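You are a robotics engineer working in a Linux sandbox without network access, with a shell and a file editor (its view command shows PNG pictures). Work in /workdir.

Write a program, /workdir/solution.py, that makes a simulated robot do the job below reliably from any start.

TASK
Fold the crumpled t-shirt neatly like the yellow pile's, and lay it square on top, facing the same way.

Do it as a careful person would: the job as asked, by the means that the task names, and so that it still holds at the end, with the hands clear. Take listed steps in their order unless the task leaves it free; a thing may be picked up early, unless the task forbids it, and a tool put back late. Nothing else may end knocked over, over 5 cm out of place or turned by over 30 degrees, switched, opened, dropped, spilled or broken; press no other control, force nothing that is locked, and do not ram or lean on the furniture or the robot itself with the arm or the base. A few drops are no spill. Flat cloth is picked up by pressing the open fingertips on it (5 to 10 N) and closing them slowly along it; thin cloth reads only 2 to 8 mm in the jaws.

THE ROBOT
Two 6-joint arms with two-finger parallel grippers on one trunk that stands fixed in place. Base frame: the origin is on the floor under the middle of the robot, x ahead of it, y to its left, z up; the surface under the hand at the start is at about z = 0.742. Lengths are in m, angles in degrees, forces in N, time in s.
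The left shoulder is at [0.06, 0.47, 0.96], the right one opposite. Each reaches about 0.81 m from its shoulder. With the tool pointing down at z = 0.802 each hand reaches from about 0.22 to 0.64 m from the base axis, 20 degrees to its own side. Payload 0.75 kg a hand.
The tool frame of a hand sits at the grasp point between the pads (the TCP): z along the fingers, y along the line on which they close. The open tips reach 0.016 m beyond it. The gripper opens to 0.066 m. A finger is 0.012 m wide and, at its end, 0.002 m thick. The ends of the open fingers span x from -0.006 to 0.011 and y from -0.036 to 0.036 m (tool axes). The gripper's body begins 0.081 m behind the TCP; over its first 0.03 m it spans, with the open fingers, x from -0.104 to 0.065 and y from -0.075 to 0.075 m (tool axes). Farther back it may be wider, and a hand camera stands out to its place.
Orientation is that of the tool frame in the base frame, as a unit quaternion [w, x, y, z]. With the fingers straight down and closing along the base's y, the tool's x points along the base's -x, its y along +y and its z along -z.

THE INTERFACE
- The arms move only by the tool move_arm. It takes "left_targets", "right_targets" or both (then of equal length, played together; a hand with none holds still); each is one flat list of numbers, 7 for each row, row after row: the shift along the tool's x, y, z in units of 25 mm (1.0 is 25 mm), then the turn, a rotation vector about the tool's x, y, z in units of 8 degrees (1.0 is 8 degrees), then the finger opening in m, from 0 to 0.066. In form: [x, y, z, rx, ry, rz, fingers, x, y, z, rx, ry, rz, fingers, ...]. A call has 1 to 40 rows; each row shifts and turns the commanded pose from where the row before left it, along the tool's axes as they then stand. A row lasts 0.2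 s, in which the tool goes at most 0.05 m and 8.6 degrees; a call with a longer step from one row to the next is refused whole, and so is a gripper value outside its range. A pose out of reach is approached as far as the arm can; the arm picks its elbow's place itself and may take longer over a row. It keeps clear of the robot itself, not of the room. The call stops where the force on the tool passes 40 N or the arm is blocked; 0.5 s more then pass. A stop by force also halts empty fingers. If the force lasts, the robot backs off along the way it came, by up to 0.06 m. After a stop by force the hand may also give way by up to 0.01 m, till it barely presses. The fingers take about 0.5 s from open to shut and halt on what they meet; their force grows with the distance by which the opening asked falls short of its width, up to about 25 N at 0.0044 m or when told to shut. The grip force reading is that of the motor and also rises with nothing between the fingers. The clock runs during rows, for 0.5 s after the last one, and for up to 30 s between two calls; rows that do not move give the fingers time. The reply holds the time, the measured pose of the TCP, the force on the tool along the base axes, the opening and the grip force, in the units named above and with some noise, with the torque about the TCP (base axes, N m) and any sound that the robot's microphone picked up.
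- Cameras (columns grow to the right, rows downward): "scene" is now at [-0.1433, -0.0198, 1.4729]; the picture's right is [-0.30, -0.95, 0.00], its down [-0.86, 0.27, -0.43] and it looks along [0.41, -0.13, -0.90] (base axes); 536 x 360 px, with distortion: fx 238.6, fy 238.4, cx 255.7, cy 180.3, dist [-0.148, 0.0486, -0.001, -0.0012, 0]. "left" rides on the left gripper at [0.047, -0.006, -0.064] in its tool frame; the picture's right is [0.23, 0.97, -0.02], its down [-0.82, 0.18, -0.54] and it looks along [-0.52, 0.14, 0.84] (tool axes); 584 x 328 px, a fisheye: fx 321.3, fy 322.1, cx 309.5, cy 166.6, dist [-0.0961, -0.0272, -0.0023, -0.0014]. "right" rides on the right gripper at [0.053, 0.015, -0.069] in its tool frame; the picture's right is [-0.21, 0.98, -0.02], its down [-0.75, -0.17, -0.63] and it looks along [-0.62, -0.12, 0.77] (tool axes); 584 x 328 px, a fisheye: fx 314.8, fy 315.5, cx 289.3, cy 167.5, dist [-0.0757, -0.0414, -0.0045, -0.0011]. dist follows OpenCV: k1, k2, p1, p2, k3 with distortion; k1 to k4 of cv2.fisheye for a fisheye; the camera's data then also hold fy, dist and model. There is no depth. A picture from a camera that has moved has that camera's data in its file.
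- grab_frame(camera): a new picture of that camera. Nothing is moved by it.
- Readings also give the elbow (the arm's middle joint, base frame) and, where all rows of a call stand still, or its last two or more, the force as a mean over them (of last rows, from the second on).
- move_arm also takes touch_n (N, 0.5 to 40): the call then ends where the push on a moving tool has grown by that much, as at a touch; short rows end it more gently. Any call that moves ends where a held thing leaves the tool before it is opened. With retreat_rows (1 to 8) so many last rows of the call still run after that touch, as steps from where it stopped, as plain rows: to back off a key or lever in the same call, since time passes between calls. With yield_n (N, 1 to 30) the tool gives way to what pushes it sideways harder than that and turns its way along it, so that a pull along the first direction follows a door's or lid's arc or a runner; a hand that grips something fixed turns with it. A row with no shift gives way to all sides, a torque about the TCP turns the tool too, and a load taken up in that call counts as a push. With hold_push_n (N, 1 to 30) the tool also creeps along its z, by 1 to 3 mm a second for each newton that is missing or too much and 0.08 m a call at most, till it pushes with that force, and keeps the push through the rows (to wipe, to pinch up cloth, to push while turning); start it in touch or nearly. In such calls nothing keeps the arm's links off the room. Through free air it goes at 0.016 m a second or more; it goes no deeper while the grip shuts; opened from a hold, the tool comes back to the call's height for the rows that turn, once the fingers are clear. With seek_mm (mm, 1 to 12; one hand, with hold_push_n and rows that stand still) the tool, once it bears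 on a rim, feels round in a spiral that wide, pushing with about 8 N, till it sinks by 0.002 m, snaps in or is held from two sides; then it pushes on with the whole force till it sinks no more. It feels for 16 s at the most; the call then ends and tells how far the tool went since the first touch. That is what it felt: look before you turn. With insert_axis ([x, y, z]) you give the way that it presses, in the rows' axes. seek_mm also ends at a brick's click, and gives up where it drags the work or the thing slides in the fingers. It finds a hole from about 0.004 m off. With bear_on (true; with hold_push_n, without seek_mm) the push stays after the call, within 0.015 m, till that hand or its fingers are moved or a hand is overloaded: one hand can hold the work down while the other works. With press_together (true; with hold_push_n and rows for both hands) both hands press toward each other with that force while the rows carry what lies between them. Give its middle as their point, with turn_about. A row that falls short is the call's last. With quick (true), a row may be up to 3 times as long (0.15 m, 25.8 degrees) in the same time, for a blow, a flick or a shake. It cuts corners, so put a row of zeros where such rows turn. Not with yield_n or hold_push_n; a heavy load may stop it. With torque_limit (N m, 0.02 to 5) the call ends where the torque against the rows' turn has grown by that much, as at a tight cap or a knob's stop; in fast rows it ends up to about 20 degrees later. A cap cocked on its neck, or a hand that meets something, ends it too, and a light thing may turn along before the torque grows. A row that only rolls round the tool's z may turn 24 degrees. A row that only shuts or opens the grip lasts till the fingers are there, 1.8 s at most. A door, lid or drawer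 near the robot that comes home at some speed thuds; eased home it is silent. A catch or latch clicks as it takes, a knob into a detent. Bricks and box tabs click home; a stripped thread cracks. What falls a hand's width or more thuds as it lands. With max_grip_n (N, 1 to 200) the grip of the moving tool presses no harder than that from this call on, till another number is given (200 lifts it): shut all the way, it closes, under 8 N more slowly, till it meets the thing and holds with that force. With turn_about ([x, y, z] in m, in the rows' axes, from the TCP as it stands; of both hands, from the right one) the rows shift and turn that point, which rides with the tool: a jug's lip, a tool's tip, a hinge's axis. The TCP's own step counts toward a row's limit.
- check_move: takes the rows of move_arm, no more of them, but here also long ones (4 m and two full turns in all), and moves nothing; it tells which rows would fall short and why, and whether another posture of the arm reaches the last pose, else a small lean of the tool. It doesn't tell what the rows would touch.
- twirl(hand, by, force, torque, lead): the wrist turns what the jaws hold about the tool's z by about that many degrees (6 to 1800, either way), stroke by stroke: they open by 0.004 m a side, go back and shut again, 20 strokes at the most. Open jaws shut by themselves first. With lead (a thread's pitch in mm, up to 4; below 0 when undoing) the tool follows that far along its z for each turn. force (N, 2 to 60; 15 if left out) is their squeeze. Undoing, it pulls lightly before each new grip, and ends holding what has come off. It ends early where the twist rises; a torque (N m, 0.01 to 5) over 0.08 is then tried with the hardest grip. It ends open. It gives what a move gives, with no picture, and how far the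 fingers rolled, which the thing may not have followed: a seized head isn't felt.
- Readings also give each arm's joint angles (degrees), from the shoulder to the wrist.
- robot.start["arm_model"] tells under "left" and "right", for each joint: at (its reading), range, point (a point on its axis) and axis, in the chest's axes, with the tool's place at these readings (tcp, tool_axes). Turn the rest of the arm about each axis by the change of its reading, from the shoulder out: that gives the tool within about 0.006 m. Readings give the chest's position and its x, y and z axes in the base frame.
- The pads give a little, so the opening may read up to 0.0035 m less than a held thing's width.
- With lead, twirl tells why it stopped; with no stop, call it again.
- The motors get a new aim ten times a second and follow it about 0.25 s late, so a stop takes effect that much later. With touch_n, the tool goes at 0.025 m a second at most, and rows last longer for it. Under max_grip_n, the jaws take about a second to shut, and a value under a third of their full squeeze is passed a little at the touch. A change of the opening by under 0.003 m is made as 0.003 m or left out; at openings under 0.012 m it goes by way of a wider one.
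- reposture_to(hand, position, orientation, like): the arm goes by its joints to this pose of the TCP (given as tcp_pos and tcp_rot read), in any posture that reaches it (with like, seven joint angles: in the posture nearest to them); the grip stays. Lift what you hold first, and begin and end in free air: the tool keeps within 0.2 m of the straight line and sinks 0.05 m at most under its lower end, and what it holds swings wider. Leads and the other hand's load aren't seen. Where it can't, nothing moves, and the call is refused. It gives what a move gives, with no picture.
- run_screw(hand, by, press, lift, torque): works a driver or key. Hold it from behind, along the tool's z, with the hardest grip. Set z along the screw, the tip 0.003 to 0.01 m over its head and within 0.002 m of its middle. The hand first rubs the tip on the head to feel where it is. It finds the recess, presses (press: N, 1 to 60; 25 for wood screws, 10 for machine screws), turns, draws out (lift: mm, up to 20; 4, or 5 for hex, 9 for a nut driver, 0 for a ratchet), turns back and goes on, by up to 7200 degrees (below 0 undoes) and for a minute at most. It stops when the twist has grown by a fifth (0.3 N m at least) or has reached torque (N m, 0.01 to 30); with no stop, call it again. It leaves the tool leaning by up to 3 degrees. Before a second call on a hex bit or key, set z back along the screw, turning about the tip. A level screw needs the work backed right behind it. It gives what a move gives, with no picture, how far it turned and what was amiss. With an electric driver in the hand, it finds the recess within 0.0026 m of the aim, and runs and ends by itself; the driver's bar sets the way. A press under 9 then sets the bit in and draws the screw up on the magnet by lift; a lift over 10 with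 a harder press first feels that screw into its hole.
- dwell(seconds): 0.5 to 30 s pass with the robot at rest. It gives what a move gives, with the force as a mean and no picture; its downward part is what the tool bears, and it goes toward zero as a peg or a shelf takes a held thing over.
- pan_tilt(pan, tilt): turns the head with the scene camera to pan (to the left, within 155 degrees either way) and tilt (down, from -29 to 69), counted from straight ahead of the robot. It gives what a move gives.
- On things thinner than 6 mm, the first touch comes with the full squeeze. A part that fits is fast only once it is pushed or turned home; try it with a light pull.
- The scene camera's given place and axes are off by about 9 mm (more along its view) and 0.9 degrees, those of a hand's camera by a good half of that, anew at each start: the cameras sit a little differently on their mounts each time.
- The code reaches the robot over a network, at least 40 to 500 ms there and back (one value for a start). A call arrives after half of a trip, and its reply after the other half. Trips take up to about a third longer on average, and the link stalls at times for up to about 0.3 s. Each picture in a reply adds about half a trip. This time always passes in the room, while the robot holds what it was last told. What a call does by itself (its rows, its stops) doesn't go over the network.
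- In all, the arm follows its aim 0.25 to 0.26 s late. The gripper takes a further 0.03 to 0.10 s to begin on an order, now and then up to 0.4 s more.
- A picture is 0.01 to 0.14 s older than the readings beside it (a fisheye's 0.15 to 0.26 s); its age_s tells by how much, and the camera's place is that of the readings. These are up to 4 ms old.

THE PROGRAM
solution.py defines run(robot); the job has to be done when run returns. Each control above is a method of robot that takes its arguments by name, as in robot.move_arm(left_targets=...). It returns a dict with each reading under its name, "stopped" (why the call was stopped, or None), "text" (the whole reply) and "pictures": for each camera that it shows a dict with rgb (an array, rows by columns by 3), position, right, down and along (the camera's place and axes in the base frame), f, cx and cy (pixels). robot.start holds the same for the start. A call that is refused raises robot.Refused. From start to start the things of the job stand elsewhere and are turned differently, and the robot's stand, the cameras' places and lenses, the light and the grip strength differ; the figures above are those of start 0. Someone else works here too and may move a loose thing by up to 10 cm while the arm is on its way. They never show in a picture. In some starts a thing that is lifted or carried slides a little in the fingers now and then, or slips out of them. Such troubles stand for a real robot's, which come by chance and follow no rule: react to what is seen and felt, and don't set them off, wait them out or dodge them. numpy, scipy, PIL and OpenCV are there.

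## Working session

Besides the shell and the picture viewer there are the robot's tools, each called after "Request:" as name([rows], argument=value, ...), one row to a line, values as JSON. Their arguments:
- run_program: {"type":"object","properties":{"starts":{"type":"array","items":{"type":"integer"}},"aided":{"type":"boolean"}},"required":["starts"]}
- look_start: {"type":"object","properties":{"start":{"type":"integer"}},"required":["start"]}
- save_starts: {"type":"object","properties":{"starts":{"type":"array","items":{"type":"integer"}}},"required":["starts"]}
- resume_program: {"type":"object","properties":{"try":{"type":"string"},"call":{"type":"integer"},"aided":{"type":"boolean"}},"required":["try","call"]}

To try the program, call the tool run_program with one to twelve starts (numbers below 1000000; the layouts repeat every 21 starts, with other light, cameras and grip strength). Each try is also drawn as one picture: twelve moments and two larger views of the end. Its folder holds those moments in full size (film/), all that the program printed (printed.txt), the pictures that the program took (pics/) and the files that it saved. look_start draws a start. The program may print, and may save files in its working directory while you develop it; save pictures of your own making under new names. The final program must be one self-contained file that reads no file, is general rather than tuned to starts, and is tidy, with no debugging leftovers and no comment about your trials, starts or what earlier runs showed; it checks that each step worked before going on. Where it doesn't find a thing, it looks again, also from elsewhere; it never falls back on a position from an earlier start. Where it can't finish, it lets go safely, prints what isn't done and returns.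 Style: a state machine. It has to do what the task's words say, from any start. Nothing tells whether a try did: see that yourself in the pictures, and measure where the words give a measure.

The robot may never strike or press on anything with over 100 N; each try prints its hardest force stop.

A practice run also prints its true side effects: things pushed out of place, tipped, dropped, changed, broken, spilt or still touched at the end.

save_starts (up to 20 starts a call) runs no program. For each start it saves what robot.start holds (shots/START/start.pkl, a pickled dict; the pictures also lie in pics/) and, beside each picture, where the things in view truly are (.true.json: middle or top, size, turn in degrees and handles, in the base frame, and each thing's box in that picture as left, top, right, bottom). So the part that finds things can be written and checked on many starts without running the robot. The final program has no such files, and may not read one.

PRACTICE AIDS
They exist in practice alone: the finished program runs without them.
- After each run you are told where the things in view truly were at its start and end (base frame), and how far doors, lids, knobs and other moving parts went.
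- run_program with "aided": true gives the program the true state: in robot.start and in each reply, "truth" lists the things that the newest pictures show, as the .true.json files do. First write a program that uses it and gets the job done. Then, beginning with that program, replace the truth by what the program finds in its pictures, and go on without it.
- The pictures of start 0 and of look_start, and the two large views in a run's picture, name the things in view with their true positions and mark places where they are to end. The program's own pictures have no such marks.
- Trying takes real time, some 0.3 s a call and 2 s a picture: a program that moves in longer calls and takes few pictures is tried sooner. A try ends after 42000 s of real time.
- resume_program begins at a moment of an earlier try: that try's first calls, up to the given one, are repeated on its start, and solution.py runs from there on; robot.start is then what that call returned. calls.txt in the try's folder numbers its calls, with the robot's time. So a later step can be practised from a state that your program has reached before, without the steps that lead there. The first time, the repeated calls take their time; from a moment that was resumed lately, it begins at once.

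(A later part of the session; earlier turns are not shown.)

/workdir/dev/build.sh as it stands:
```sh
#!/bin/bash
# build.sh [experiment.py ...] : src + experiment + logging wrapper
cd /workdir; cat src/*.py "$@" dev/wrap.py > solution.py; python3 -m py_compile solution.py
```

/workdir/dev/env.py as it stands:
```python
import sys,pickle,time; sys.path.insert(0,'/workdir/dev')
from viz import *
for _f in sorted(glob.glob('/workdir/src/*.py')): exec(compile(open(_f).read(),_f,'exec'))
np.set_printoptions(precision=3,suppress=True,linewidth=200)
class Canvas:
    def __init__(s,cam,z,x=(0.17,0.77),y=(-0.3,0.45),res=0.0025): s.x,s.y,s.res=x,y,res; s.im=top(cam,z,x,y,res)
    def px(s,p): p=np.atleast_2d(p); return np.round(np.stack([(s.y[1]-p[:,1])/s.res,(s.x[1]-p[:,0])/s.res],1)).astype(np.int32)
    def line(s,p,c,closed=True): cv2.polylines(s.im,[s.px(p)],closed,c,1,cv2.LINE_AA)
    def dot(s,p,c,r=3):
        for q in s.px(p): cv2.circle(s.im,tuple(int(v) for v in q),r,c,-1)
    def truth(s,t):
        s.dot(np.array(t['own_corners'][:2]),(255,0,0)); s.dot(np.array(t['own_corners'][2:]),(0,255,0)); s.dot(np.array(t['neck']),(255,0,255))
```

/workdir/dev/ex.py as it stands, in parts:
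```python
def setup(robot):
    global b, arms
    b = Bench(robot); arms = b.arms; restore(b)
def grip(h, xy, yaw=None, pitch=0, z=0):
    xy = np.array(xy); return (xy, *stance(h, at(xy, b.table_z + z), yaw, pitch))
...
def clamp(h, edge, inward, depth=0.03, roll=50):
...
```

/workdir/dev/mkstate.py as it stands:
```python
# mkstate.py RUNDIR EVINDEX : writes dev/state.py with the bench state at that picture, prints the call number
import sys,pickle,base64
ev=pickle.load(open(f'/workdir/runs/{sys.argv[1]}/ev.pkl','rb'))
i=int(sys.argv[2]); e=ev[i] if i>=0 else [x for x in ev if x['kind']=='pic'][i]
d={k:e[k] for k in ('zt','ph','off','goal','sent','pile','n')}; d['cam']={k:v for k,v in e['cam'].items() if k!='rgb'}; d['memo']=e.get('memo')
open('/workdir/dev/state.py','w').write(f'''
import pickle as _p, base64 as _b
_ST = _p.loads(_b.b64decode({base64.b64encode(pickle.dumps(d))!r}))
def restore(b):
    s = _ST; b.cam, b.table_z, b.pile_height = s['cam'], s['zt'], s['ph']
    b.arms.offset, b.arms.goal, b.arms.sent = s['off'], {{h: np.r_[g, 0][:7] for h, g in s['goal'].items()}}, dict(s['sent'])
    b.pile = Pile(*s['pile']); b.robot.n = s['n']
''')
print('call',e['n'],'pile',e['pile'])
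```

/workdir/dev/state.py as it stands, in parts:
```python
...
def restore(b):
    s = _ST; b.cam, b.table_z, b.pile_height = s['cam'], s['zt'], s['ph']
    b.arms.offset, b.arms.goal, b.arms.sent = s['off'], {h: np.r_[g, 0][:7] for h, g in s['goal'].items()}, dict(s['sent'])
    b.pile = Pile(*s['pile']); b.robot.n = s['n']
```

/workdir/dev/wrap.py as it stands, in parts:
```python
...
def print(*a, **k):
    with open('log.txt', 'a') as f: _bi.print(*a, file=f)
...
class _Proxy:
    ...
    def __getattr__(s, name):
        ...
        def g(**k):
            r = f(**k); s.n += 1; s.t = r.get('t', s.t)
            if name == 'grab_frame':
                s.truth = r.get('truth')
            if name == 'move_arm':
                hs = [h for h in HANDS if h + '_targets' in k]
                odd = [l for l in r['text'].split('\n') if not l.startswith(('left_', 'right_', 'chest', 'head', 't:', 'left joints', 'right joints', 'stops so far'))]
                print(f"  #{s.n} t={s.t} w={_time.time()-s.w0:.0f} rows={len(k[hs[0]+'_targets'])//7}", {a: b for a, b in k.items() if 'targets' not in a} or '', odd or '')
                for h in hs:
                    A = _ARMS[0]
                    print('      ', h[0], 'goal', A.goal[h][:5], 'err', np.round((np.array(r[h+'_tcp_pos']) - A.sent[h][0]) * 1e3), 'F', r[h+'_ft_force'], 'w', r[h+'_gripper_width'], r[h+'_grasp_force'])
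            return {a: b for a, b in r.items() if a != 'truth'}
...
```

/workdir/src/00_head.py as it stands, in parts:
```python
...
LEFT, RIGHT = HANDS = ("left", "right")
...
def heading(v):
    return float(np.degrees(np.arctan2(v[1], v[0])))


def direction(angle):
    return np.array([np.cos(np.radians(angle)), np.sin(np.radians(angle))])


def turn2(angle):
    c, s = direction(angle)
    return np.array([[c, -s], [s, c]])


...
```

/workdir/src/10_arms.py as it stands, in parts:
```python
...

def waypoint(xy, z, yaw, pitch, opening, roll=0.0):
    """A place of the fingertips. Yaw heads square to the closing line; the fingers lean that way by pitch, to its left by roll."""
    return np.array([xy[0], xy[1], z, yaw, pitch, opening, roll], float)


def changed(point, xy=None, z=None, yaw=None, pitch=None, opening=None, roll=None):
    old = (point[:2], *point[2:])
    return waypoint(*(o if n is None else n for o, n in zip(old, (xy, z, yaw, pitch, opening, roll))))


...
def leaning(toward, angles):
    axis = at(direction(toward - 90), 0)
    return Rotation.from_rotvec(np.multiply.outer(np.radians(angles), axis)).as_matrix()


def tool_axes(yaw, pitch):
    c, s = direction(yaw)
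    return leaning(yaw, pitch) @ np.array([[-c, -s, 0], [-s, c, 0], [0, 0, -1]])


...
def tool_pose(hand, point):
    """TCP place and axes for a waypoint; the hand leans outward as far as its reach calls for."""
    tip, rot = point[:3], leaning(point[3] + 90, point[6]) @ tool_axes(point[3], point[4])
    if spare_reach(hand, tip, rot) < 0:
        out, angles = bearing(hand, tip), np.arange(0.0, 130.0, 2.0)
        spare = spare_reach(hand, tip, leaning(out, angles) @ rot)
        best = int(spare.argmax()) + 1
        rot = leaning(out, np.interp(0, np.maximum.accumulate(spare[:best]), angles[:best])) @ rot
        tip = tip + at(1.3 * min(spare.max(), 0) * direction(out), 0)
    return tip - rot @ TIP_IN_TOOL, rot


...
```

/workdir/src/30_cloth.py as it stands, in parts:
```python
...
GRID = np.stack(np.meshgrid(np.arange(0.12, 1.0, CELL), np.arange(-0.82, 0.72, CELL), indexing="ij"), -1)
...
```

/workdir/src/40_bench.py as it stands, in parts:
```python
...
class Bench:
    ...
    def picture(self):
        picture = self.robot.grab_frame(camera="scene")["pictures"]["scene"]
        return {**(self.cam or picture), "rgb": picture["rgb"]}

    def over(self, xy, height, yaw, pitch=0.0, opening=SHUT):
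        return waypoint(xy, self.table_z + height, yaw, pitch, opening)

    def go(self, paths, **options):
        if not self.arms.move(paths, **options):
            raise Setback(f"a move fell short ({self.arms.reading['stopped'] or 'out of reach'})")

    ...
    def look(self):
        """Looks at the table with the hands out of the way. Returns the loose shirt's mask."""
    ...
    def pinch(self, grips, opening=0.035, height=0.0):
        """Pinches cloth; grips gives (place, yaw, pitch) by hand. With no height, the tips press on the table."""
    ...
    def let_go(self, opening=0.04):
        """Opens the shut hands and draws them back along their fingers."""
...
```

```bash
cd /workdir; tail -3 runs/020_start4/calls.txt; cut -c1-260 runs/021_start4/log.txt; X="(0.15,0.6)" Y="(-0.55,-0.05)" RES=0.001 C="(200,60,460,270)" python3 dev/all.py 021_start4
```

```text
117 215.7 s move_arm
118 218.5 s move_arm
119 218.6 s grab_frame
  #120 t=221.0 w=2 rows=8 {'quick': True} 
       r goal [ 0.445 -0.027  0.863  0.     0.   ] err [ -6.  -4. -12.] F [-2.2, -1.5, -0.2] w 0.0659 0.0
  #121 t=222.0 w=2 rows=2  
       r goal [ 0.445 -0.022  0.783  0.     0.   ] err [ -2.  -6. -11.] F [-1.7, -1.9, 1.6] w 0.0659 0.0
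LAG [0.002 0.006 0.011]
  #122 t=223.7 w=6 rows=5  
       r goal [0.445 0.023 0.775 0.    0.   ] err [ -1.  -5. -12.] F [-3.4, -3.5, 3.6] w 0.0659 0.0
  picture 0 call #123 clamp/_bp2
  #124 t=225.6 w=22 rows=1  
       r goal [0.445 0.023 0.775 0.    0.   ] err [ -1.  -3. -12.] F [-1.8, -0.9, 0.8] w 0.0061 29.7
  #125 t=228.1 w=48 rows=8  
       r goal [  0.44   -0.13    0.838 -20.      0.   ] err [ -5.  -0. -18.] F [1.5, 1.3, -2.4] w 0.0061 30.1
  picture 1 call #126 tow/_bp2
  #127 t=229.8 w=66 rows=4  
       r goal [  0.4    -0.21    0.838 -29.      0.   ] err [ -2.   2. -11.] F [1.0, -0.1, -2.4] w 0.0061 29.7
  picture 2 call #128 tow/_bp2
  #129 t=231.4 w=86 rows=4  
       r goal [  0.36   -0.283   0.828 -29.      0.   ] err [-1.  3. -7.] F [2.3, 0.4, -1.8] w 0.0061 30.2
  picture 3 call #130 tow/_bp2
  #131 t=233.2 w=107 rows=4  
       r goal [  0.322  -0.352   0.808 -29.      0.   ] err [-0.  4. -3.] F [2.1, 0.5, -1.0] w 0.0061 29.7
  picture 4 call #132 tow/_bp2
  #133 t=234.8 w=123 rows=3  
       r goal [  0.303  -0.386   0.854 -29.      0.   ] err [ 3.  4. -5.] F [1.0, -0.4, -0.6] w 0.0502 0.1
  #134 t=236.6 w=126 rows=5 {'quick': True} 
       r goal [ 0.27 -0.6   1.06  0.    0.  ] err [ 4.  2. -5.] F [0.4, 0.0, -0.9] w 0.0502 0.1
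  picture 5 call #135 look/_bp2
Traceback (most recent call last):
  File "solution.py", line 789, in run
    try: _run(_Proxy(robot))
         ~~~~^^^^^^^^^^^^^^^
  File "solution.py", line 739, in run
    b.look()
    ~~~~~~^^
  File "solution.py", line 592, in look
    raise Setback("the loose shirt is not in view")
<run_path>.Setback: the loose shirt is not in view

021_start4 5 {'own_corners': [[0.274, -0.294, 0.784], [0.361, -0.196, 0.743], [0.329, -0.282, 0.792], [0.313, -0.238, 0.78]], 'neck': [0.278, -0.227, 0.778], 'top_z': 0.822}
```

View /workdir/m1.png

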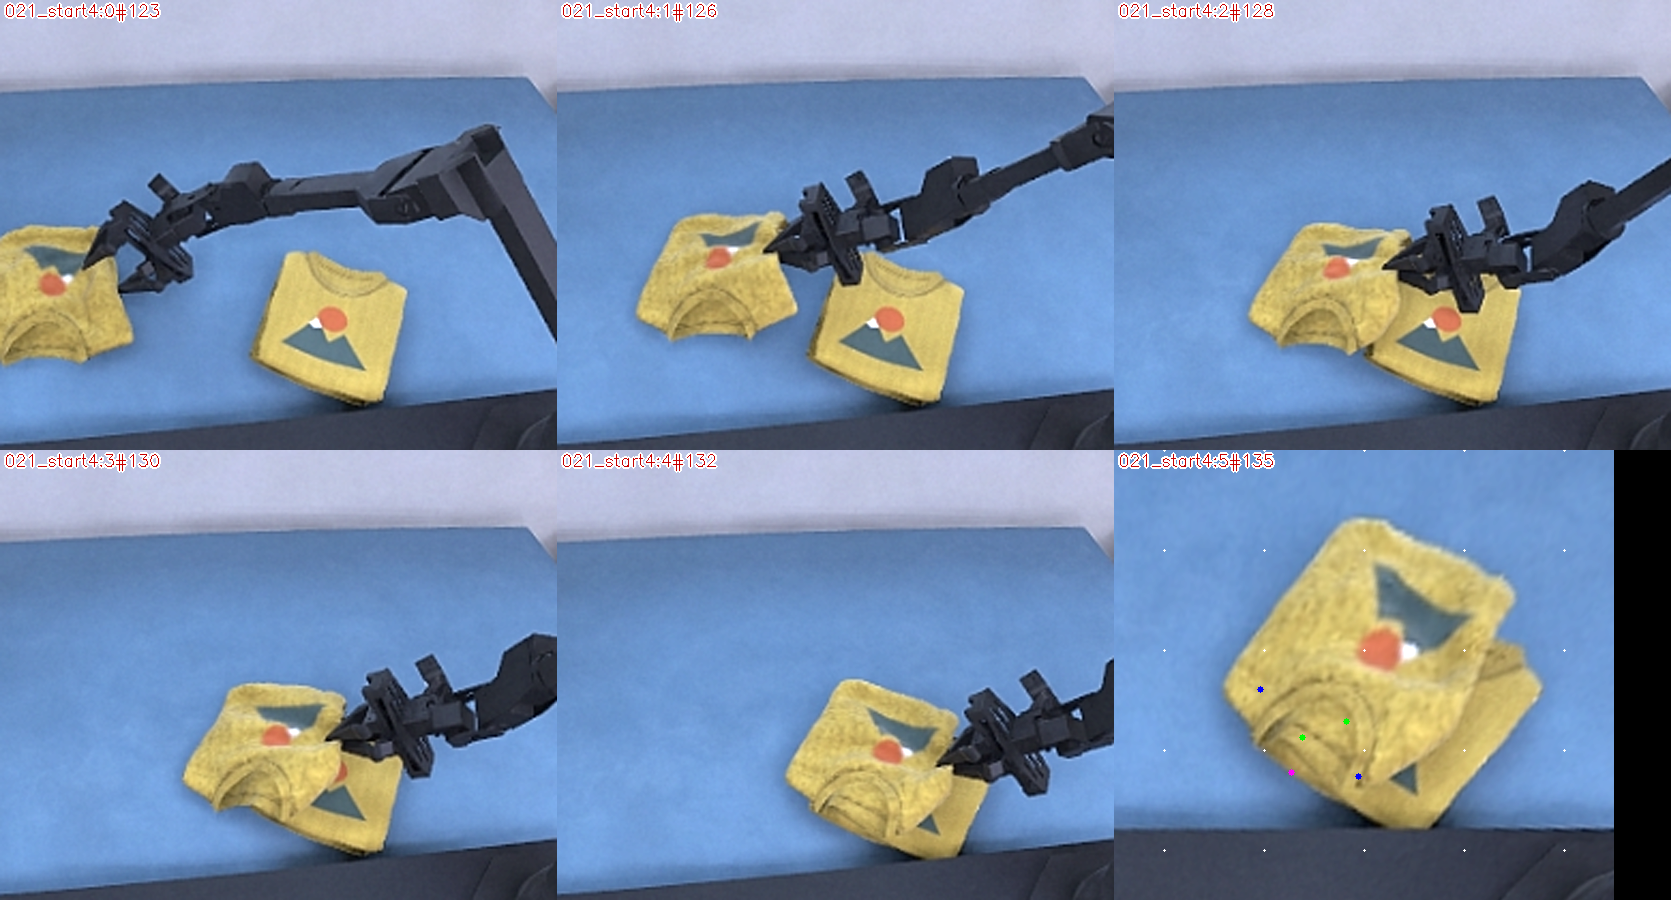

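```bash
cd /workdir
cat > dev/e6.py <<'EOF'
def run(robot):
    setup(robot)
    b.pinch({LEFT: grip(LEFT, (0.55, 0.08), -90, 22)}, 0.066)
    def w(x, y, h, roll=0): return changed(b.over((x, y), h, -90, 22), roll=roll)
    b.go({LEFT: [w(0.53, 0.08, 0.07), w(0.48, 0.08, 0.15)]}, smooth=True, speed=0.15); b.picture()
    b.go({LEFT: [w(0.40, 0.08, 0.22), w(0.30, 0.10, 0.26)]}, smooth=True, speed=0.15); b.picture()
    b.go({LEFT: [w(0.31, 0.10, 0.215), w(0.40, 0.10, 0.14, -20), w(0.47, 0.10, 0.07, -40), w(0.51, 0.10, 0.03, -40)]}, smooth=True, speed=0.15); b.picture()
    b.let_go(0.04)
    b.look()
EOF
dev/build.sh dev/state.py dev/ex.py dev/e6.py
```

```text
(no output)
```

Request:
resume_program(try="020_start4", call=119, aided=true)

```text
start 4: the program ran to its end; ended at 238 s after 13 calls; force stops 0; side effects: none; picture: runs/022_start4/film.png
truly, at the start (base frame, m): yellow souvenir t-shirt middle [0.408, -0.011, 0.765], its own corners (two of the hem, then the upper outer ends) [[0.357, 0.03, 0.739], [0.35, -0.061, 0.739], [0.367, -0.098, 0.738], [0.4, 0.082, 0.738]], the middle of its top edge [0.493, -0.068, 0.739], 20% lying open; folded yellow t-shirt middle [0.351, -0.306, 0.768], turned -118.0 degrees; folded yellow t-shirt middle [0.359, -0.303, 0.747], turned -121.0 degrees
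truly, at the end (base frame, m): yellow souvenir t-shirt middle [0.417, 0.111, 0.758], its own corners (two of the hem, then the upper outer ends) [[0.344, 0.052, 0.738], [0.367, 0.146, 0.738], [0.365, 0.115, 0.752], [0.331, 0.093, 0.738]], the middle of its top edge [0.327, 0.171, 0.764], 26% lying open; folded yellow t-shirt middle [0.349, -0.307, 0.768], turned -119.0 degrees; folded yellow t-shirt middle [0.358, -0.304, 0.747], turned -121.0 degrees
```

```bash
cd /workdir; cut -c1-160 runs/022_start4/log.txt | grep -A1 "hold_push\|reach\|Setback"; X="(0.2,0.65)" Y="(-0.15,0.35)" RES=0.001 C="(130,40,390,250)" python3 dev/all.py 020_start4:5 022_start4
```

```text
  #123 t=225.9 w=41 rows=6 {'hold_push_n': 6} 
       l goal [  0.547   0.08    0.745 -85.     22.   ] err [ 0. -2. -0.] F [2.4, -2.6, 8.2] w 0.0042 29.8
020_start4 5 {'own_corners': [[0.366, 0.027, 0.744], [0.403, 0.114, 0.739], [0.414, 0.07, 0.751], [0.381, 0.097, 0.738]], 'neck': [0.342, 0.096, 0.739], 'top_z': 0.779}
022_start4 4 {'own_corners': [[0.344, 0.052, 0.738], [0.367, 0.146, 0.738], [0.365, 0.115, 0.752], [0.331, 0.093, 0.738]], 'neck': [0.327, 0.171, 0.764], 'top_z': 0.795}
```

View /workdir/m1.png

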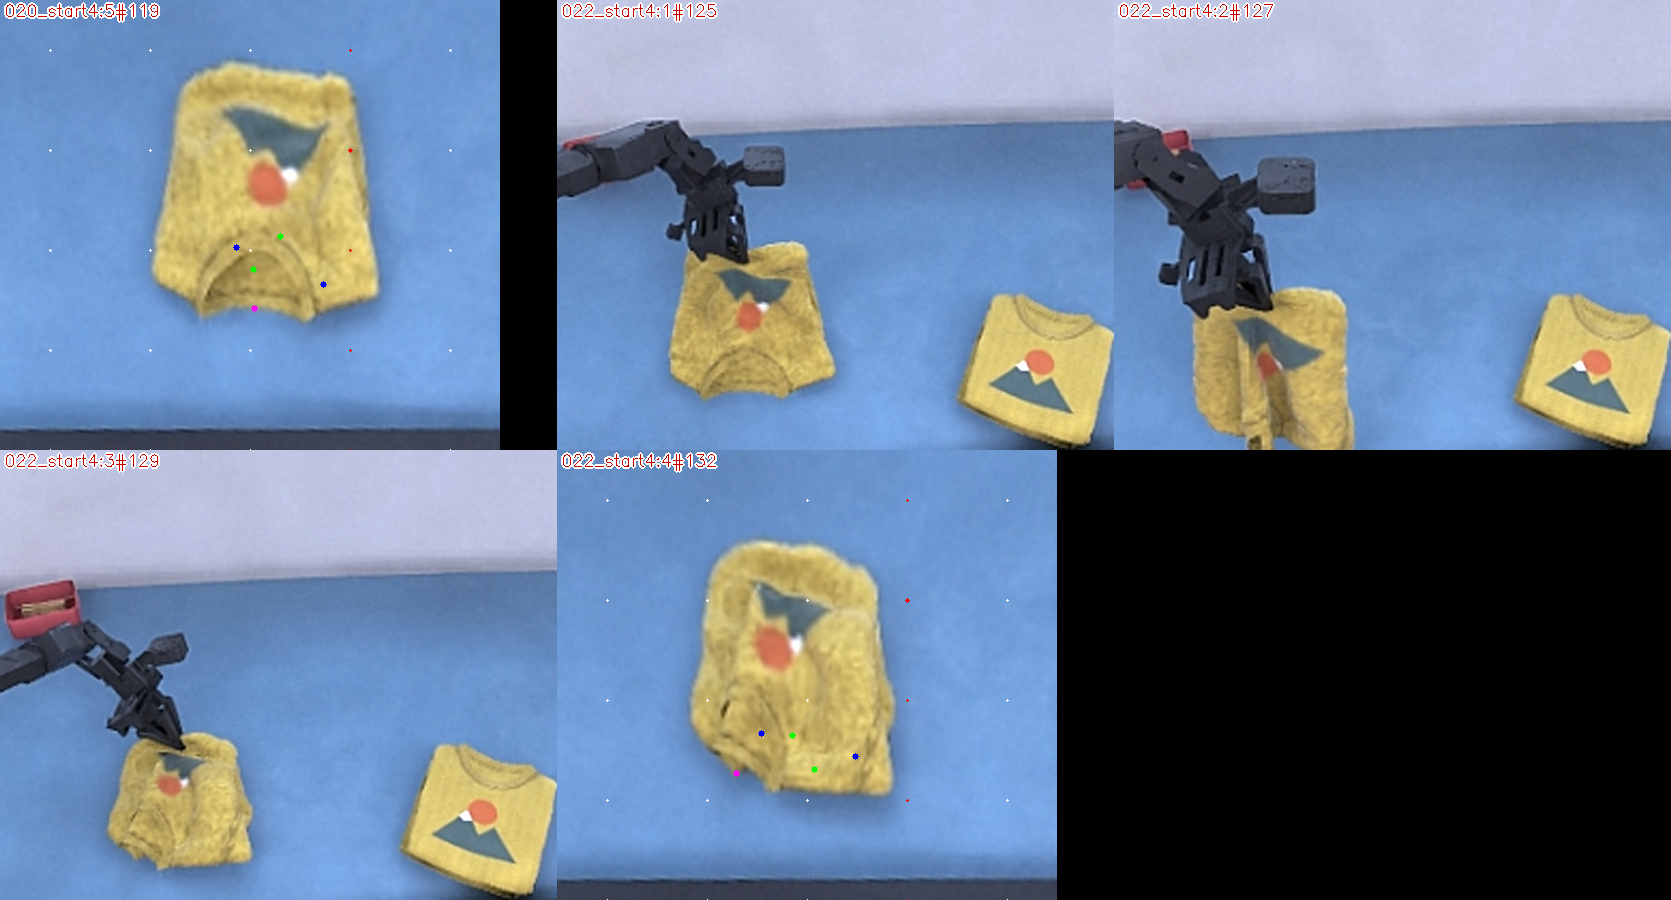

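```bash
cd /workdir
python3 dev/mkstate.py 017_start4 1; cat > dev/e6.py <<'EOF'
def run(robot):
    setup(robot)
    f = 127.0; c = np.array([0.4415, 0.0335]); w = 0.054
    a, n = direction(f), direction(f - 90)
    def pair(c, h, f, w, pl, pr, roll=0):
        return {k: changed(b.over(np.array(c) + s * w * direction(f - 90), h, f - 90, p), roll=roll) for k, s, p in ((LEFT, 1, pl), (RIGHT, -1, pr))}
    g = {LEFT: (c + w * n, f - 90, 0), RIGHT: grip(RIGHT, c - w * n, f - 90, 30)}
    b.pinch(g, 0.045)
    def seq(*ps): return {k: [pair(*p)[k] for p in ps] for k in HANDS}
    w += 0.004
    b.go(seq((c, 0.04, f, w, 0, 30), (c + (-0.02, 0.01), 0.14, f + 10, w, -15, 45), ((0.33, 0.06), 0.26, 180, w, -20, 50)), smooth=True, speed=0.15); b.picture()
    b.go(seq(((0.34, 0.06), 0.225, 180, w, -20, 50), ((0.43, 0.06), 0.14, 180, w, -20, 50, 10), ((0.52, 0.06), 0.06, 180, w, -10, 40, 25), ((0.57, 0.06), 0.03, 180, w, -5, 30, 35)), smooth=True, speed=0.15); b.picture()
    b.let_go(0.025)
    b.look()
EOF
dev/build.sh dev/state.py dev/ex.py dev/e6.py
```

```text
call 93 pile (array([ 0.34874759, -0.30262699]), -28.58360192882917, np.float64(0.9720288967465156), np.float64(0.7753773399773399))
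```

Request:
resume_program(try="017_start4", call=93, aided=true)

```text
start 4: the program ran to its end; ended at 217 s after 11 calls; force stops 0; side effects: none; picture: runs/023_start4/film.png
truly, at the start (base frame, m): yellow souvenir t-shirt middle [0.408, -0.011, 0.765], its own corners (two of the hem, then the upper outer ends) [[0.357, 0.03, 0.739], [0.35, -0.061, 0.739], [0.367, -0.098, 0.738], [0.4, 0.082, 0.738]], the middle of its top edge [0.493, -0.068, 0.739], 20% lying open; folded yellow t-shirt middle [0.351, -0.306, 0.768], turned -118.0 degrees; folded yellow t-shirt middle [0.359, -0.303, 0.747], turned -121.0 degrees
truly, at the end (base frame, m): yellow souvenir t-shirt middle [0.464, 0.049, 0.751], its own corners (two of the hem, then the upper outer ends) [[0.379, 0.011, 0.741], [0.416, 0.138, 0.744], [0.409, 0.039, 0.753], [0.417, 0.099, 0.744]], the middle of its top edge [0.351, 0.072, 0.739], 29% lying open; folded yellow t-shirt middle [0.349, -0.307, 0.768], turned -119.0 degrees; folded yellow t-shirt middle [0.358, -0.304, 0.747], turned -121.0 degrees
```

```bash
cd /workdir; cut -c1-260 runs/023_start4/log.txt | grep -A2 "hold_push\|reach\|Setback"; X="(0.2,0.65)" Y="(-0.15,0.35)" RES=0.001 C="(130,40,390,250)" python3 dev/all.py 023_start4
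```

```text
  #97 t=203.9 w=119 rows=6 {'hold_push_n': 6} 
       l goal [ 0.486  0.065  0.742 37.     0.   ] err [ 1. -1. -1.] F [-0.2, 0.5, 7.4] w 0.0067 8.5
       r goal [ 0.396 -0.     0.744 37.    30.   ] err [ 3.  4. -0.] F [0.6, -0.6, 7.5] w 0.0061 22.7
023_start4 3 {'own_corners': [[0.379, 0.011, 0.741], [0.416, 0.138, 0.744], [0.409, 0.039, 0.753], [0.417, 0.099, 0.744]], 'neck': [0.351, 0.072, 0.739], 'top_z': 0.777}
```

View /workdir/m1.png

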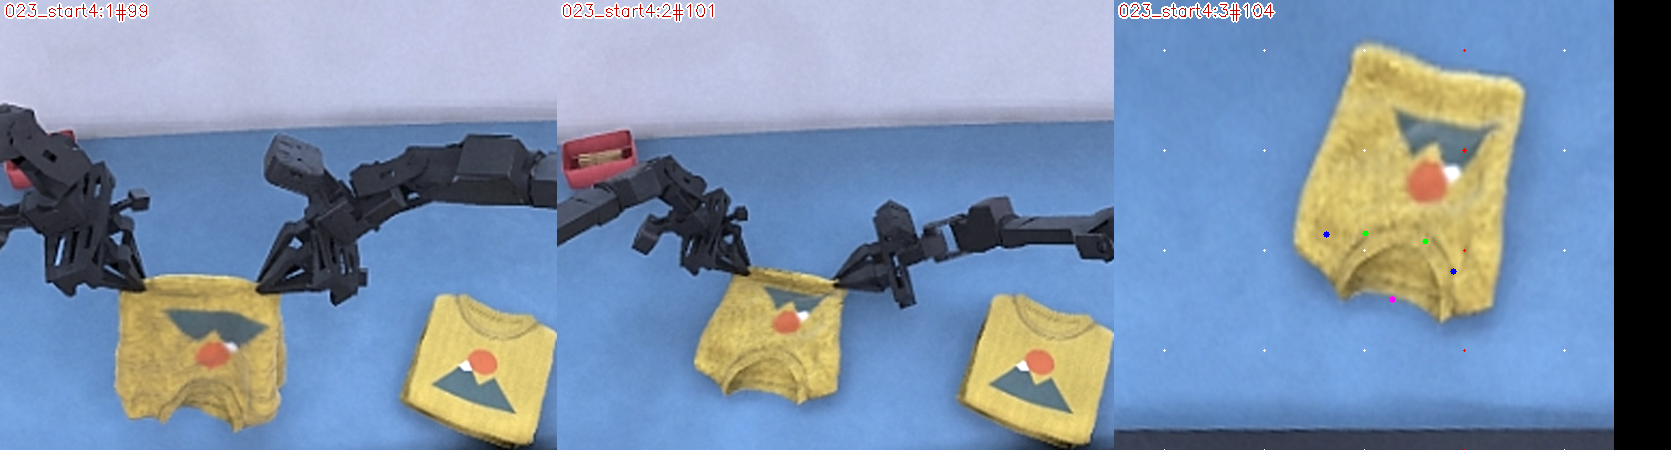

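```bash
cd /workdir
python3 - <<'EOF'
import re
p='/workdir/src/10_arms.py'; s=open(p).read()
s=s.replace('''def waypoint(xy, z, yaw, pitch, opening, roll=0.0):
    """A place of the fingertips. Yaw heads square to the closing line; the fingers lean that way by pitch, to its left by roll."""
    return np.array([xy[0], xy[1], z, yaw, pitch, opening, roll], float)


def changed(point, xy=None, z=None, yaw=None, pitch=None, opening=None, roll=None):
    old = (point[:2], *point[2:])
    return waypoint(*(o if n is None else n for o, n in zip(old, (xy, z, yaw, pitch, opening, roll))))
''','''def waypoint(xy, z, yaw, pitch, opening, roll=0.0, spin=0.0):
    """A place of the fingertips.

    Yaw heads square to the closing line. The fingers lean that way by pitch and to its left by roll;
    last, the hand turns about the fingers by spin.
    """
    return np.array([xy[0], xy[1], z, yaw, pitch, opening, roll, spin], float)


def changed(point, xy=None, z=None, yaw=None, pitch=None, opening=None, roll=None, spin=None):
    old = (point[:2], *point[2:])
    return waypoint(*(o if n is None else n for o, n in zip(old, (xy, z, yaw, pitch, opening, roll, spin))))
''')
s=s.replace('''    tip, rot = point[:3], leaning(point[3] + 90, point[6]) @ tool_axes(point[3], point[4])
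''','''    tip, (yaw, pitch, _, roll, spin) = point[:3], point[3:]
    rot = leaning(yaw + 90, roll) @ tool_axes(yaw, pitch) @ Rotation.from_euler("z", spin, degrees=True).as_matrix()
''')
open(p,'w').write(s)
p='/workdir/dev/mkstate.py'; s=open(p).read(); s=s.replace("np.r_[g, 0][:7]","np.r_[g, 0, 0][:8]"); open(p,'w').write(s)
EOF
cat > dev/t8.py <<'EOF'
import sys; sys.path.insert(0,'/workdir/dev')
from env import *
print(tool_pose(RIGHT,waypoint((0.4,-0.1),0.76,-12,0,0,52))[1]); print(tool_pose(RIGHT,waypoint((0.4,-0.1),0.76,78,52,0,0,90))[1])
EOF
python3 dev/t8.py; python3 dev/mkstate.py 023_start4 3; cat > dev/e6.py <<'EOF'
def run(robot):
    setup(robot)
    clamp(RIGHT, (0.535, -0.052), 78, 0.085, 52)
    arms.goal[RIGHT] = changed(arms.goal[RIGHT], yaw=78, pitch=52, roll=0, spin=90)
    def w(xy, h, az, tilt, spin): return changed(b.over(xy, h, az, tilt), spin=spin)
    b.go({RIGHT: [w((0.54, 0.03), 0.08, 78, 70, 75), w((0.50, 0.04), 0.15, 80, 90, 45)]}, smooth=True, speed=0.15); b.picture()
    b.go({RIGHT: [w((0.42, 0.05), 0.21, 85, 100, 15), w((0.34, 0.04), 0.30, 85, 105, 0)]}, smooth=True, speed=0.15); b.picture()
    P = lambda u, v=0: b.pile.centre + turn2(b.pile.facing) @ [u, v]
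    az = b.pile.facing + 90
    b.go({RIGHT: [w(P(-0.115, 0.04), 0.29, az, 105, 0)]}, speed=0.15)
    b.go({RIGHT: [w(P(-0.10, 0.03), 0.245, az, 100, 10), w(P(-0.02), 0.19, az, 90, 45)]}, smooth=True, speed=0.15); b.picture()
    b.go({RIGHT: [w(P(0.05), 0.125, az, 85, 75), w(P(0.09), 0.07, az, 70, 90)]}, smooth=True, speed=0.15); b.picture()
    b.let_go(0.04)
    b.look()
EOF
dev/build.sh dev/state.py dev/ex.py dev/e6.py
```

```text
[[-0.978  0.128  0.164]
 [ 0.208  0.602  0.771]
 [-0.     0.788 -0.616]]
[[-0.978  0.128  0.164]
 [ 0.208  0.602  0.771]
 [-0.     0.788 -0.616]]
call 104 pile (array([ 0.34874759, -0.30262699]), -28.58360192882917, np.float64(0.9720288967465156), np.float64(0.7753773399773399))
```

Request:
resume_program(try="023_start4", call=104, aided=true)

```text
start 4: the program ran to its end; ended at 241 s after 17 calls; force stops 0; side effects: none; picture: runs/024_start4/film.png
truly, at the start (base frame, m): yellow souvenir t-shirt middle [0.408, -0.011, 0.765], its own corners (two of the hem, then the upper outer ends) [[0.357, 0.03, 0.739], [0.35, -0.061, 0.739], [0.367, -0.098, 0.738], [0.4, 0.082, 0.738]], the middle of its top edge [0.493, -0.068, 0.739], 20% lying open; folded yellow t-shirt middle [0.351, -0.306, 0.768], turned -118.0 degrees; folded yellow t-shirt middle [0.359, -0.303, 0.747], turned -121.0 degrees
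truly, at the end (base frame, m): yellow souvenir t-shirt middle [0.331, -0.283, 0.798], its own corners (two of the hem, then the upper outer ends) [[0.267, -0.294, 0.782], [0.308, -0.277, 0.78], [0.269, -0.215, 0.749], [0.3, -0.223, 0.78]], the middle of its top edge [0.226, -0.278, 0.757], 26% lying open; folded yellow t-shirt middle [0.349, -0.308, 0.768], turned -120.0 degrees; folded yellow t-shirt middle [0.358, -0.304, 0.747], turned -122.0 degrees
CRASH
```

```bash
cd /workdir; cut -c1-260 runs/024_start4/log.txt | head -40; X="(0.15,0.6)" Y="(-0.55,-0.05)" RES=0.001 C="(180,40,460,270)" DZ=0.05 python3 dev/all.py 024_start4
```

```text
  #105 t=219.6 w=2 rows=8 {'quick': True} 
       r goal [  0.533  -0.062   0.864 -12.      0.   ] err [-14.   0. -12.] F [-2.2, -0.9, 0.2] w 0.0659 0.0
  #106 t=220.6 w=3 rows=2  
       r goal [  0.534  -0.057   0.784 -12.      0.   ] err [ -9.  -1. -10.] F [-2.0, -1.4, 0.5] w 0.0659 0.1
LAG [0.01  0.001 0.011]
  #107 t=223.0 w=17 rows=9  
       r goal [  0.553   0.031   0.775 -12.      0.   ] err [ -2.  -8. -11.] F [-2.1, -3.0, 2.1] w 0.0659 0.2
  picture 0 call #108 clamp/_bp2
  #109 t=225.2 w=42 rows=1  
       r goal [  0.553   0.031   0.775 -12.      0.   ] err [ -5.  -4. -14.] F [-0.9, -1.3, -0.1] w 0.0048 30.0
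  #110 t=227.5 w=78 rows=8  
       r goal [ 0.5    0.04   0.888 80.    90.   ] err [ -5.  -4. -28.] F [2.6, 1.6, -2.1] w 0.0043 29.0
  picture 1 call #111 run/_bp2
  #112 t=230.2 w=115 rows=9  
       r goal [  0.34    0.04    1.038  85.    105.   ] err [ -0.   1. -18.] F [0.2, 1.7, -1.4] w 0.004 28.8
  picture 2 call #113 run/_bp2
  #114 t=232.8 w=149 rows=9  
       r goal [  0.267  -0.212   1.028  61.416 105.   ] err [ 0.  1. -7.] F [0.6, 0.2, -2.0] w 0.0038 28.1
  #115 t=234.9 w=179 rows=7  
       r goal [ 0.331 -0.293  0.928 61.416 90.   ] err [-3.  1. -2.] F [-1.0, 1.0, 1.4] w 0.0035 26.8
  picture 3 call #116 run/_bp2
  #117 t=237.2 w=220 rows=7  
       r goal [ 0.428 -0.346  0.808 61.416 70.   ] err [-6.  2. -2.] F [-1.2, 0.0, 0.8] w 0.0034 26.8
  picture 4 call #118 run/_bp2
  #119 t=238.9 w=247 rows=3  
       r goal [ 0.401 -0.395  0.828 61.416 70.   ] err [-4.  4. -8.] F [0.1, 0.2, -2.1] w 0.0403 0.0
  #120 t=240.8 w=257 rows=6 {'quick': True} 
       r goal [ 0.27 -0.6   1.06  0.    0.  ] err [-1.  6. -8.] F [-2.1, 0.5, -0.2] w 0.0403 0.0
  picture 5 call #121 look/_bp2
Traceback (most recent call last):
  File "solution.py", line 799, in run
    try: _run(_Proxy(robot))
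         ~~~~^^^^^^^^^^^^^^^
  File "solution.py", line 749, in run
    b.look()
    ~~~~~~^^
  File "solution.py", line 597, in look
    raise Setback("the loose shirt is not in view")
<run_path>.Setback: the loose shirt is not in view

024_start4 5 {'own_corners': [[0.267, -0.294, 0.782], [0.308, -0.277, 0.78], [0.269, -0.215, 0.749], [0.3, -0.223, 0.78]], 'neck': [0.226, -0.278, 0.757], 'top_z': 0.83}
```

View /workdir/m1.png

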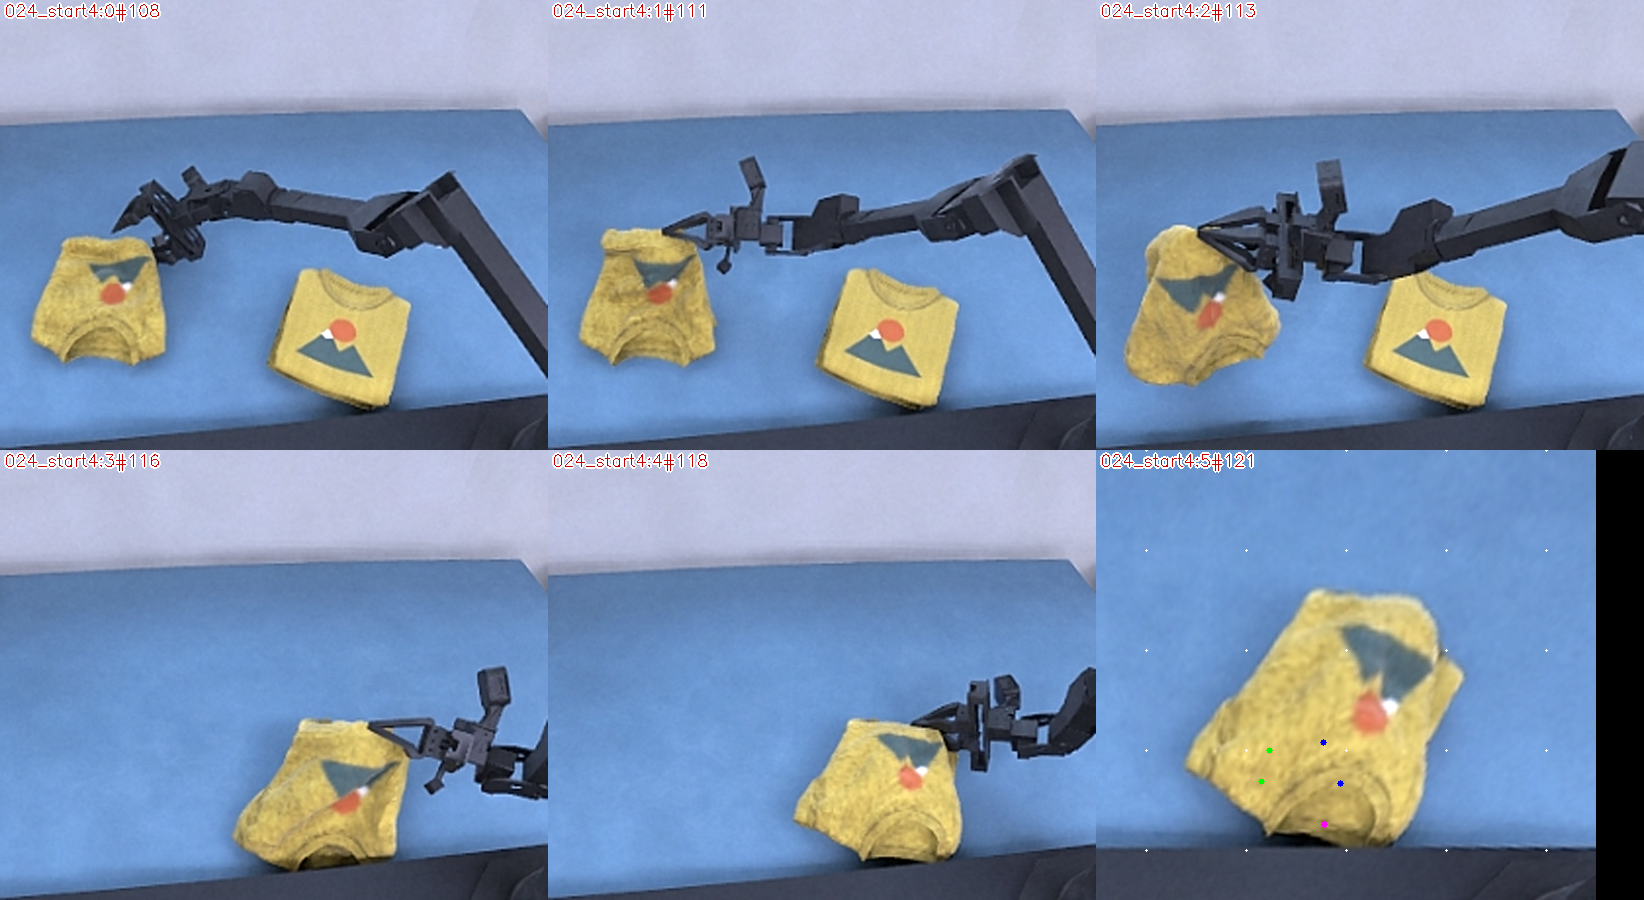

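```bash
cd /workdir
python3 dev/mkstate.py 017_start4 1; cat >> dev/ex.py <<'EOF'
def pair(c, h, f, w, pl, pr, roll=0):
    return {k: changed(b.over(np.array(c) + s * w * direction(f - 90), h, f - 90, p), roll=roll) for k, s, p in ((LEFT, 1, pl), (RIGHT, -1, pr))}
def seq(*ps): return {k: [pair(*p)[k] for p in ps] for k in HANDS}
def round_pile(g, f, uline, R, h, ell=0.14, pitch=40):
    F = b.pile.facing; P = lambda u, v=0: b.pile.centre + turn2(F) @ [u, v]
    def w(xy, h, f, roll=20, pitch=pitch): return changed(b.over(xy, h, f - 90, pitch), roll=roll)
    def on(a, h): return w(P(uline - R + R * np.sin(np.radians(a)), R - R * np.cos(np.radians(a))) - ell * direction(F + a), h, F + a)
    a0 = max(np.arange(60, 180, 5), key=lambda a: -abs(heading(g - on(a, 0)[:2]) - F - a)); print('A0', a0)
    def go(*ws): b.go({RIGHT: list(ws)}, smooth=True, speed=0.12); b.picture()
    go(w(g - 0.02 * direction(f), 0.04, f), *[on(a, 0.04) for a in np.linspace(a0, 90, 5)])
    go(on(75, 0.07), on(60, h), on(45, h))
    go(on(30, h), on(15, h), on(0, h))
    go(w(P(-0.06), 0.14, F))
    go(w(P(-0.085), 0.09, F), w(P(-0.095), 0.062, F))
EOF
cat > dev/e6.py <<'EOF'
def run(robot):
    setup(robot)
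    f = 127.0; c = np.array([0.4415, 0.0335]); w = 0.054
    a, n = direction(f), direction(f - 90)
    g = {LEFT: (c + w * n, f - 90, 0), RIGHT: grip(RIGHT, c - w * n, f - 90, 30)}
    b.pinch(g, 0.045)
    w += 0.004; f2 = 140; a = direction(f2); e = np.array([0.48, 0.02])
    b.go(seq((c, 0.04, f, w, 0, 30), (c + (-0.03, 0.03), 0.14, f + 5, w, -20, 50), (e + 0.23 * a, 0.255, f2, w, -30, 60)), smooth=True, speed=0.15)
    b.go(seq((e + 0.22 * a, 0.225, f2, w, -30, 60), (e + 0.14 * a, 0.14, f2, w, -30, 60, 10), (e + 0.05 * a, 0.06, f2, w, -15, 45, 0), (e, 0.03, f2, w, -5, 35, 0)), smooth=True, speed=0.15)
    b.let_go(0.025)
    mask = b.look(); pts = GRID[mask]; n = direction(f2 - 90)
    g = e + 0.005 * a
    b.pinch({RIGHT: grip(RIGHT, g, f2 - 90, 40)}, 0.066)
    round_pile(g, f2, 0.27, 0.12, 0.12)
    b.let_go(0.035)
    b.look()
EOF
dev/build.sh dev/state.py dev/ex.py dev/e6.py
```

```text
call 93 pile (array([ 0.34874759, -0.30262699]), -28.58360192882917, np.float64(0.9720288967465156), np.float64(0.7753773399773399))
```

Request:
resume_program(try="017_start4", call=93, aided=true)

```text
start 4: the program ran to its end; ended at 234 s after 14 calls; force stops 0; side effects: gr tee is still touched; picture: runs/025_start4/film.png
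truly, at the start (base frame, m): yellow souvenir t-shirt middle [0.408, -0.011, 0.765], its own corners (two of the hem, then the upper outer ends) [[0.357, 0.03, 0.739], [0.35, -0.061, 0.739], [0.367, -0.098, 0.738], [0.4, 0.082, 0.738]], the middle of its top edge [0.493, -0.068, 0.739], 20% lying open; folded yellow t-shirt middle [0.351, -0.306, 0.768], turned -118.0 degrees; folded yellow t-shirt middle [0.359, -0.303, 0.747], turned -121.0 degrees
truly, at the end (base frame, m): yellow souvenir t-shirt middle [0.608, -0.393, 0.753], its own corners (two of the hem, then the upper outer ends) [[0.606, -0.301, 0.745], [0.69, -0.35, 0.744], [0.598, -0.338, 0.753], [0.668, -0.369, 0.749]], the middle of its top edge [0.655, -0.285, 0.739], 26% lying open; folded yellow t-shirt middle [0.358, -0.304, 0.747], turned -121.0 degrees; folded yellow t-shirt middle [0.349, -0.307, 0.768], turned -119.0 degrees
CRASH
```

```bash
cd /workdir; cut -c1-260 runs/025_start4/log.txt | grep -A2 "hold_push\|reach\|Setback\|A0"; X="(0.15,0.6)" Y="(-0.5,0.25)" RES=0.00125 C="(180,50,480,270)" DZ=0.03 python3 dev/all.py 025_start4
```

```text
  #97 t=200.2 w=59 rows=6 {'hold_push_n': 6} 
       l goal [ 0.485  0.065  0.741 37.     0.   ] err [1. 0. 1.] F [-2.5, 3.0, 7.5] w 0.0062 20.0
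       r goal [ 0.397 -0.001  0.744 37.    30.   ] err [2. 3. 0.] F [-2.3, -3.5, 7.8] w 0.0058 20.8
--
  #106 t=227.8 w=328 rows=6 {'hold_push_n': 6} 
       r goal [ 0.483  0.023  0.753 50.    40.   ] err [  1.  10. -10.] F [-2.6, -3.0, 6.8] w 0.0078 15.5
A0 155
  #107 t=234.4 w=413 rows=28  ['right hand out of reach, approached as far as the arm can: row 27 (row 27: joint 4 at its end (1 is at the shoulder); short by 0.004 m and 2.0 degrees)']
       r goal [  0.575  -0.45    0.778 -28.775  40.   ] err [ 20.   2. -16.] F [2.2, -0.9, -2.0] w 0.0066 11.3
Traceback (most recent call last):
--
    raise Setback(f"a move fell short ({self.arms.reading['stopped'] or 'out of reach'})")
<run_path>.Setback: a move fell short (out of reach)

025_start4 1 {'own_corners': [[0.328, 0.097, 0.746], [0.404, 0.159, 0.74], [0.359, 0.081, 0.752], [0.413, 0.134, 0.752]], 'neck': [0.325, 0.149, 0.739], 'top_z': 0.779}
```

View /workdir/m1.png

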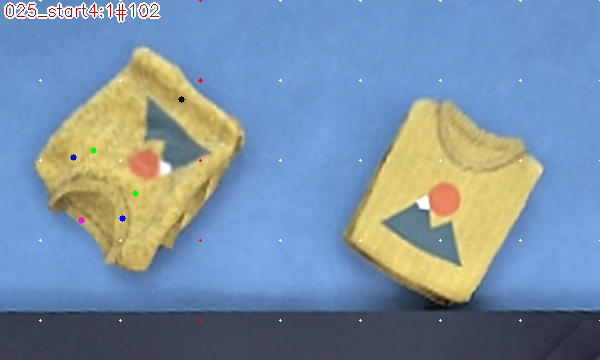

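```bash
cd /workdir && python3 dev/mkstate.py 025_start4 1; sed -i "s/'w', r\[h+'_gripper_width'\], r\[h+'_grasp_force'\])/'w', r[h+'_gripper_width'], r[h+'_grasp_force'], 'J', [round(j) for j in r.get(h+'_joint angles', [])])/" dev/wrap.py
sed -i 's/ell=0.14, pitch=40/ell=0.14, pitch=22/; s/roll=20, pitch=pitch/roll=15, pitch=pitch/' dev/ex.py
cat > dev/e6.py <<'EOF'
def run(robot):
    setup(robot); print(robot.start.keys())
    f2 = 140; g = np.array([0.482, 0.014])
    b.pinch({RIGHT: grip(RIGHT, g, f2 - 90, 25)}, 0.066)
    round_pile(g, f2, 0.27, 0.12, 0.12)
    b.let_go(0.035)
    b.look()
EOF
dev/build.sh dev/state.py dev/ex.py dev/e6.py
```

```text
call 102 pile (array([ 0.34874759, -0.30262699]), -28.58360192882917, np.float64(0.9720288967465156), np.float64(0.7753773399773399))
```

Request:
resume_program(try="025_start4", call=102, aided=true)

```text
start 4: the program ran to its end; ended at 240 s after 11 calls; force stops 0; side effects: gr tee is still touched; picture: runs/026_start4/film.png
truly, at the start (base frame, m): yellow souvenir t-shirt middle [0.408, -0.011, 0.765], its own corners (two of the hem, then the upper outer ends) [[0.357, 0.03, 0.739], [0.35, -0.061, 0.739], [0.367, -0.098, 0.738], [0.4, 0.082, 0.738]], the middle of its top edge [0.493, -0.068, 0.739], 20% lying open; folded yellow t-shirt middle [0.351, -0.306, 0.768], turned -118.0 degrees; folded yellow t-shirt middle [0.359, -0.303, 0.747], turned -121.0 degrees
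truly, at the end (base frame, m): yellow souvenir t-shirt middle [0.381, -0.334, 0.812], its own corners (two of the hem, then the upper outer ends) [[0.463, -0.367, 0.779], [0.405, -0.431, 0.78], [0.436, -0.329, 0.807], [0.391, -0.401, 0.786]], the middle of its top edge [0.464, -0.386, 0.763], 24% lying open; folded yellow t-shirt middle [0.349, -0.307, 0.768], turned -119.0 degrees; folded yellow t-shirt middle [0.358, -0.304, 0.747], turned -121.0 degrees
CRASH
```

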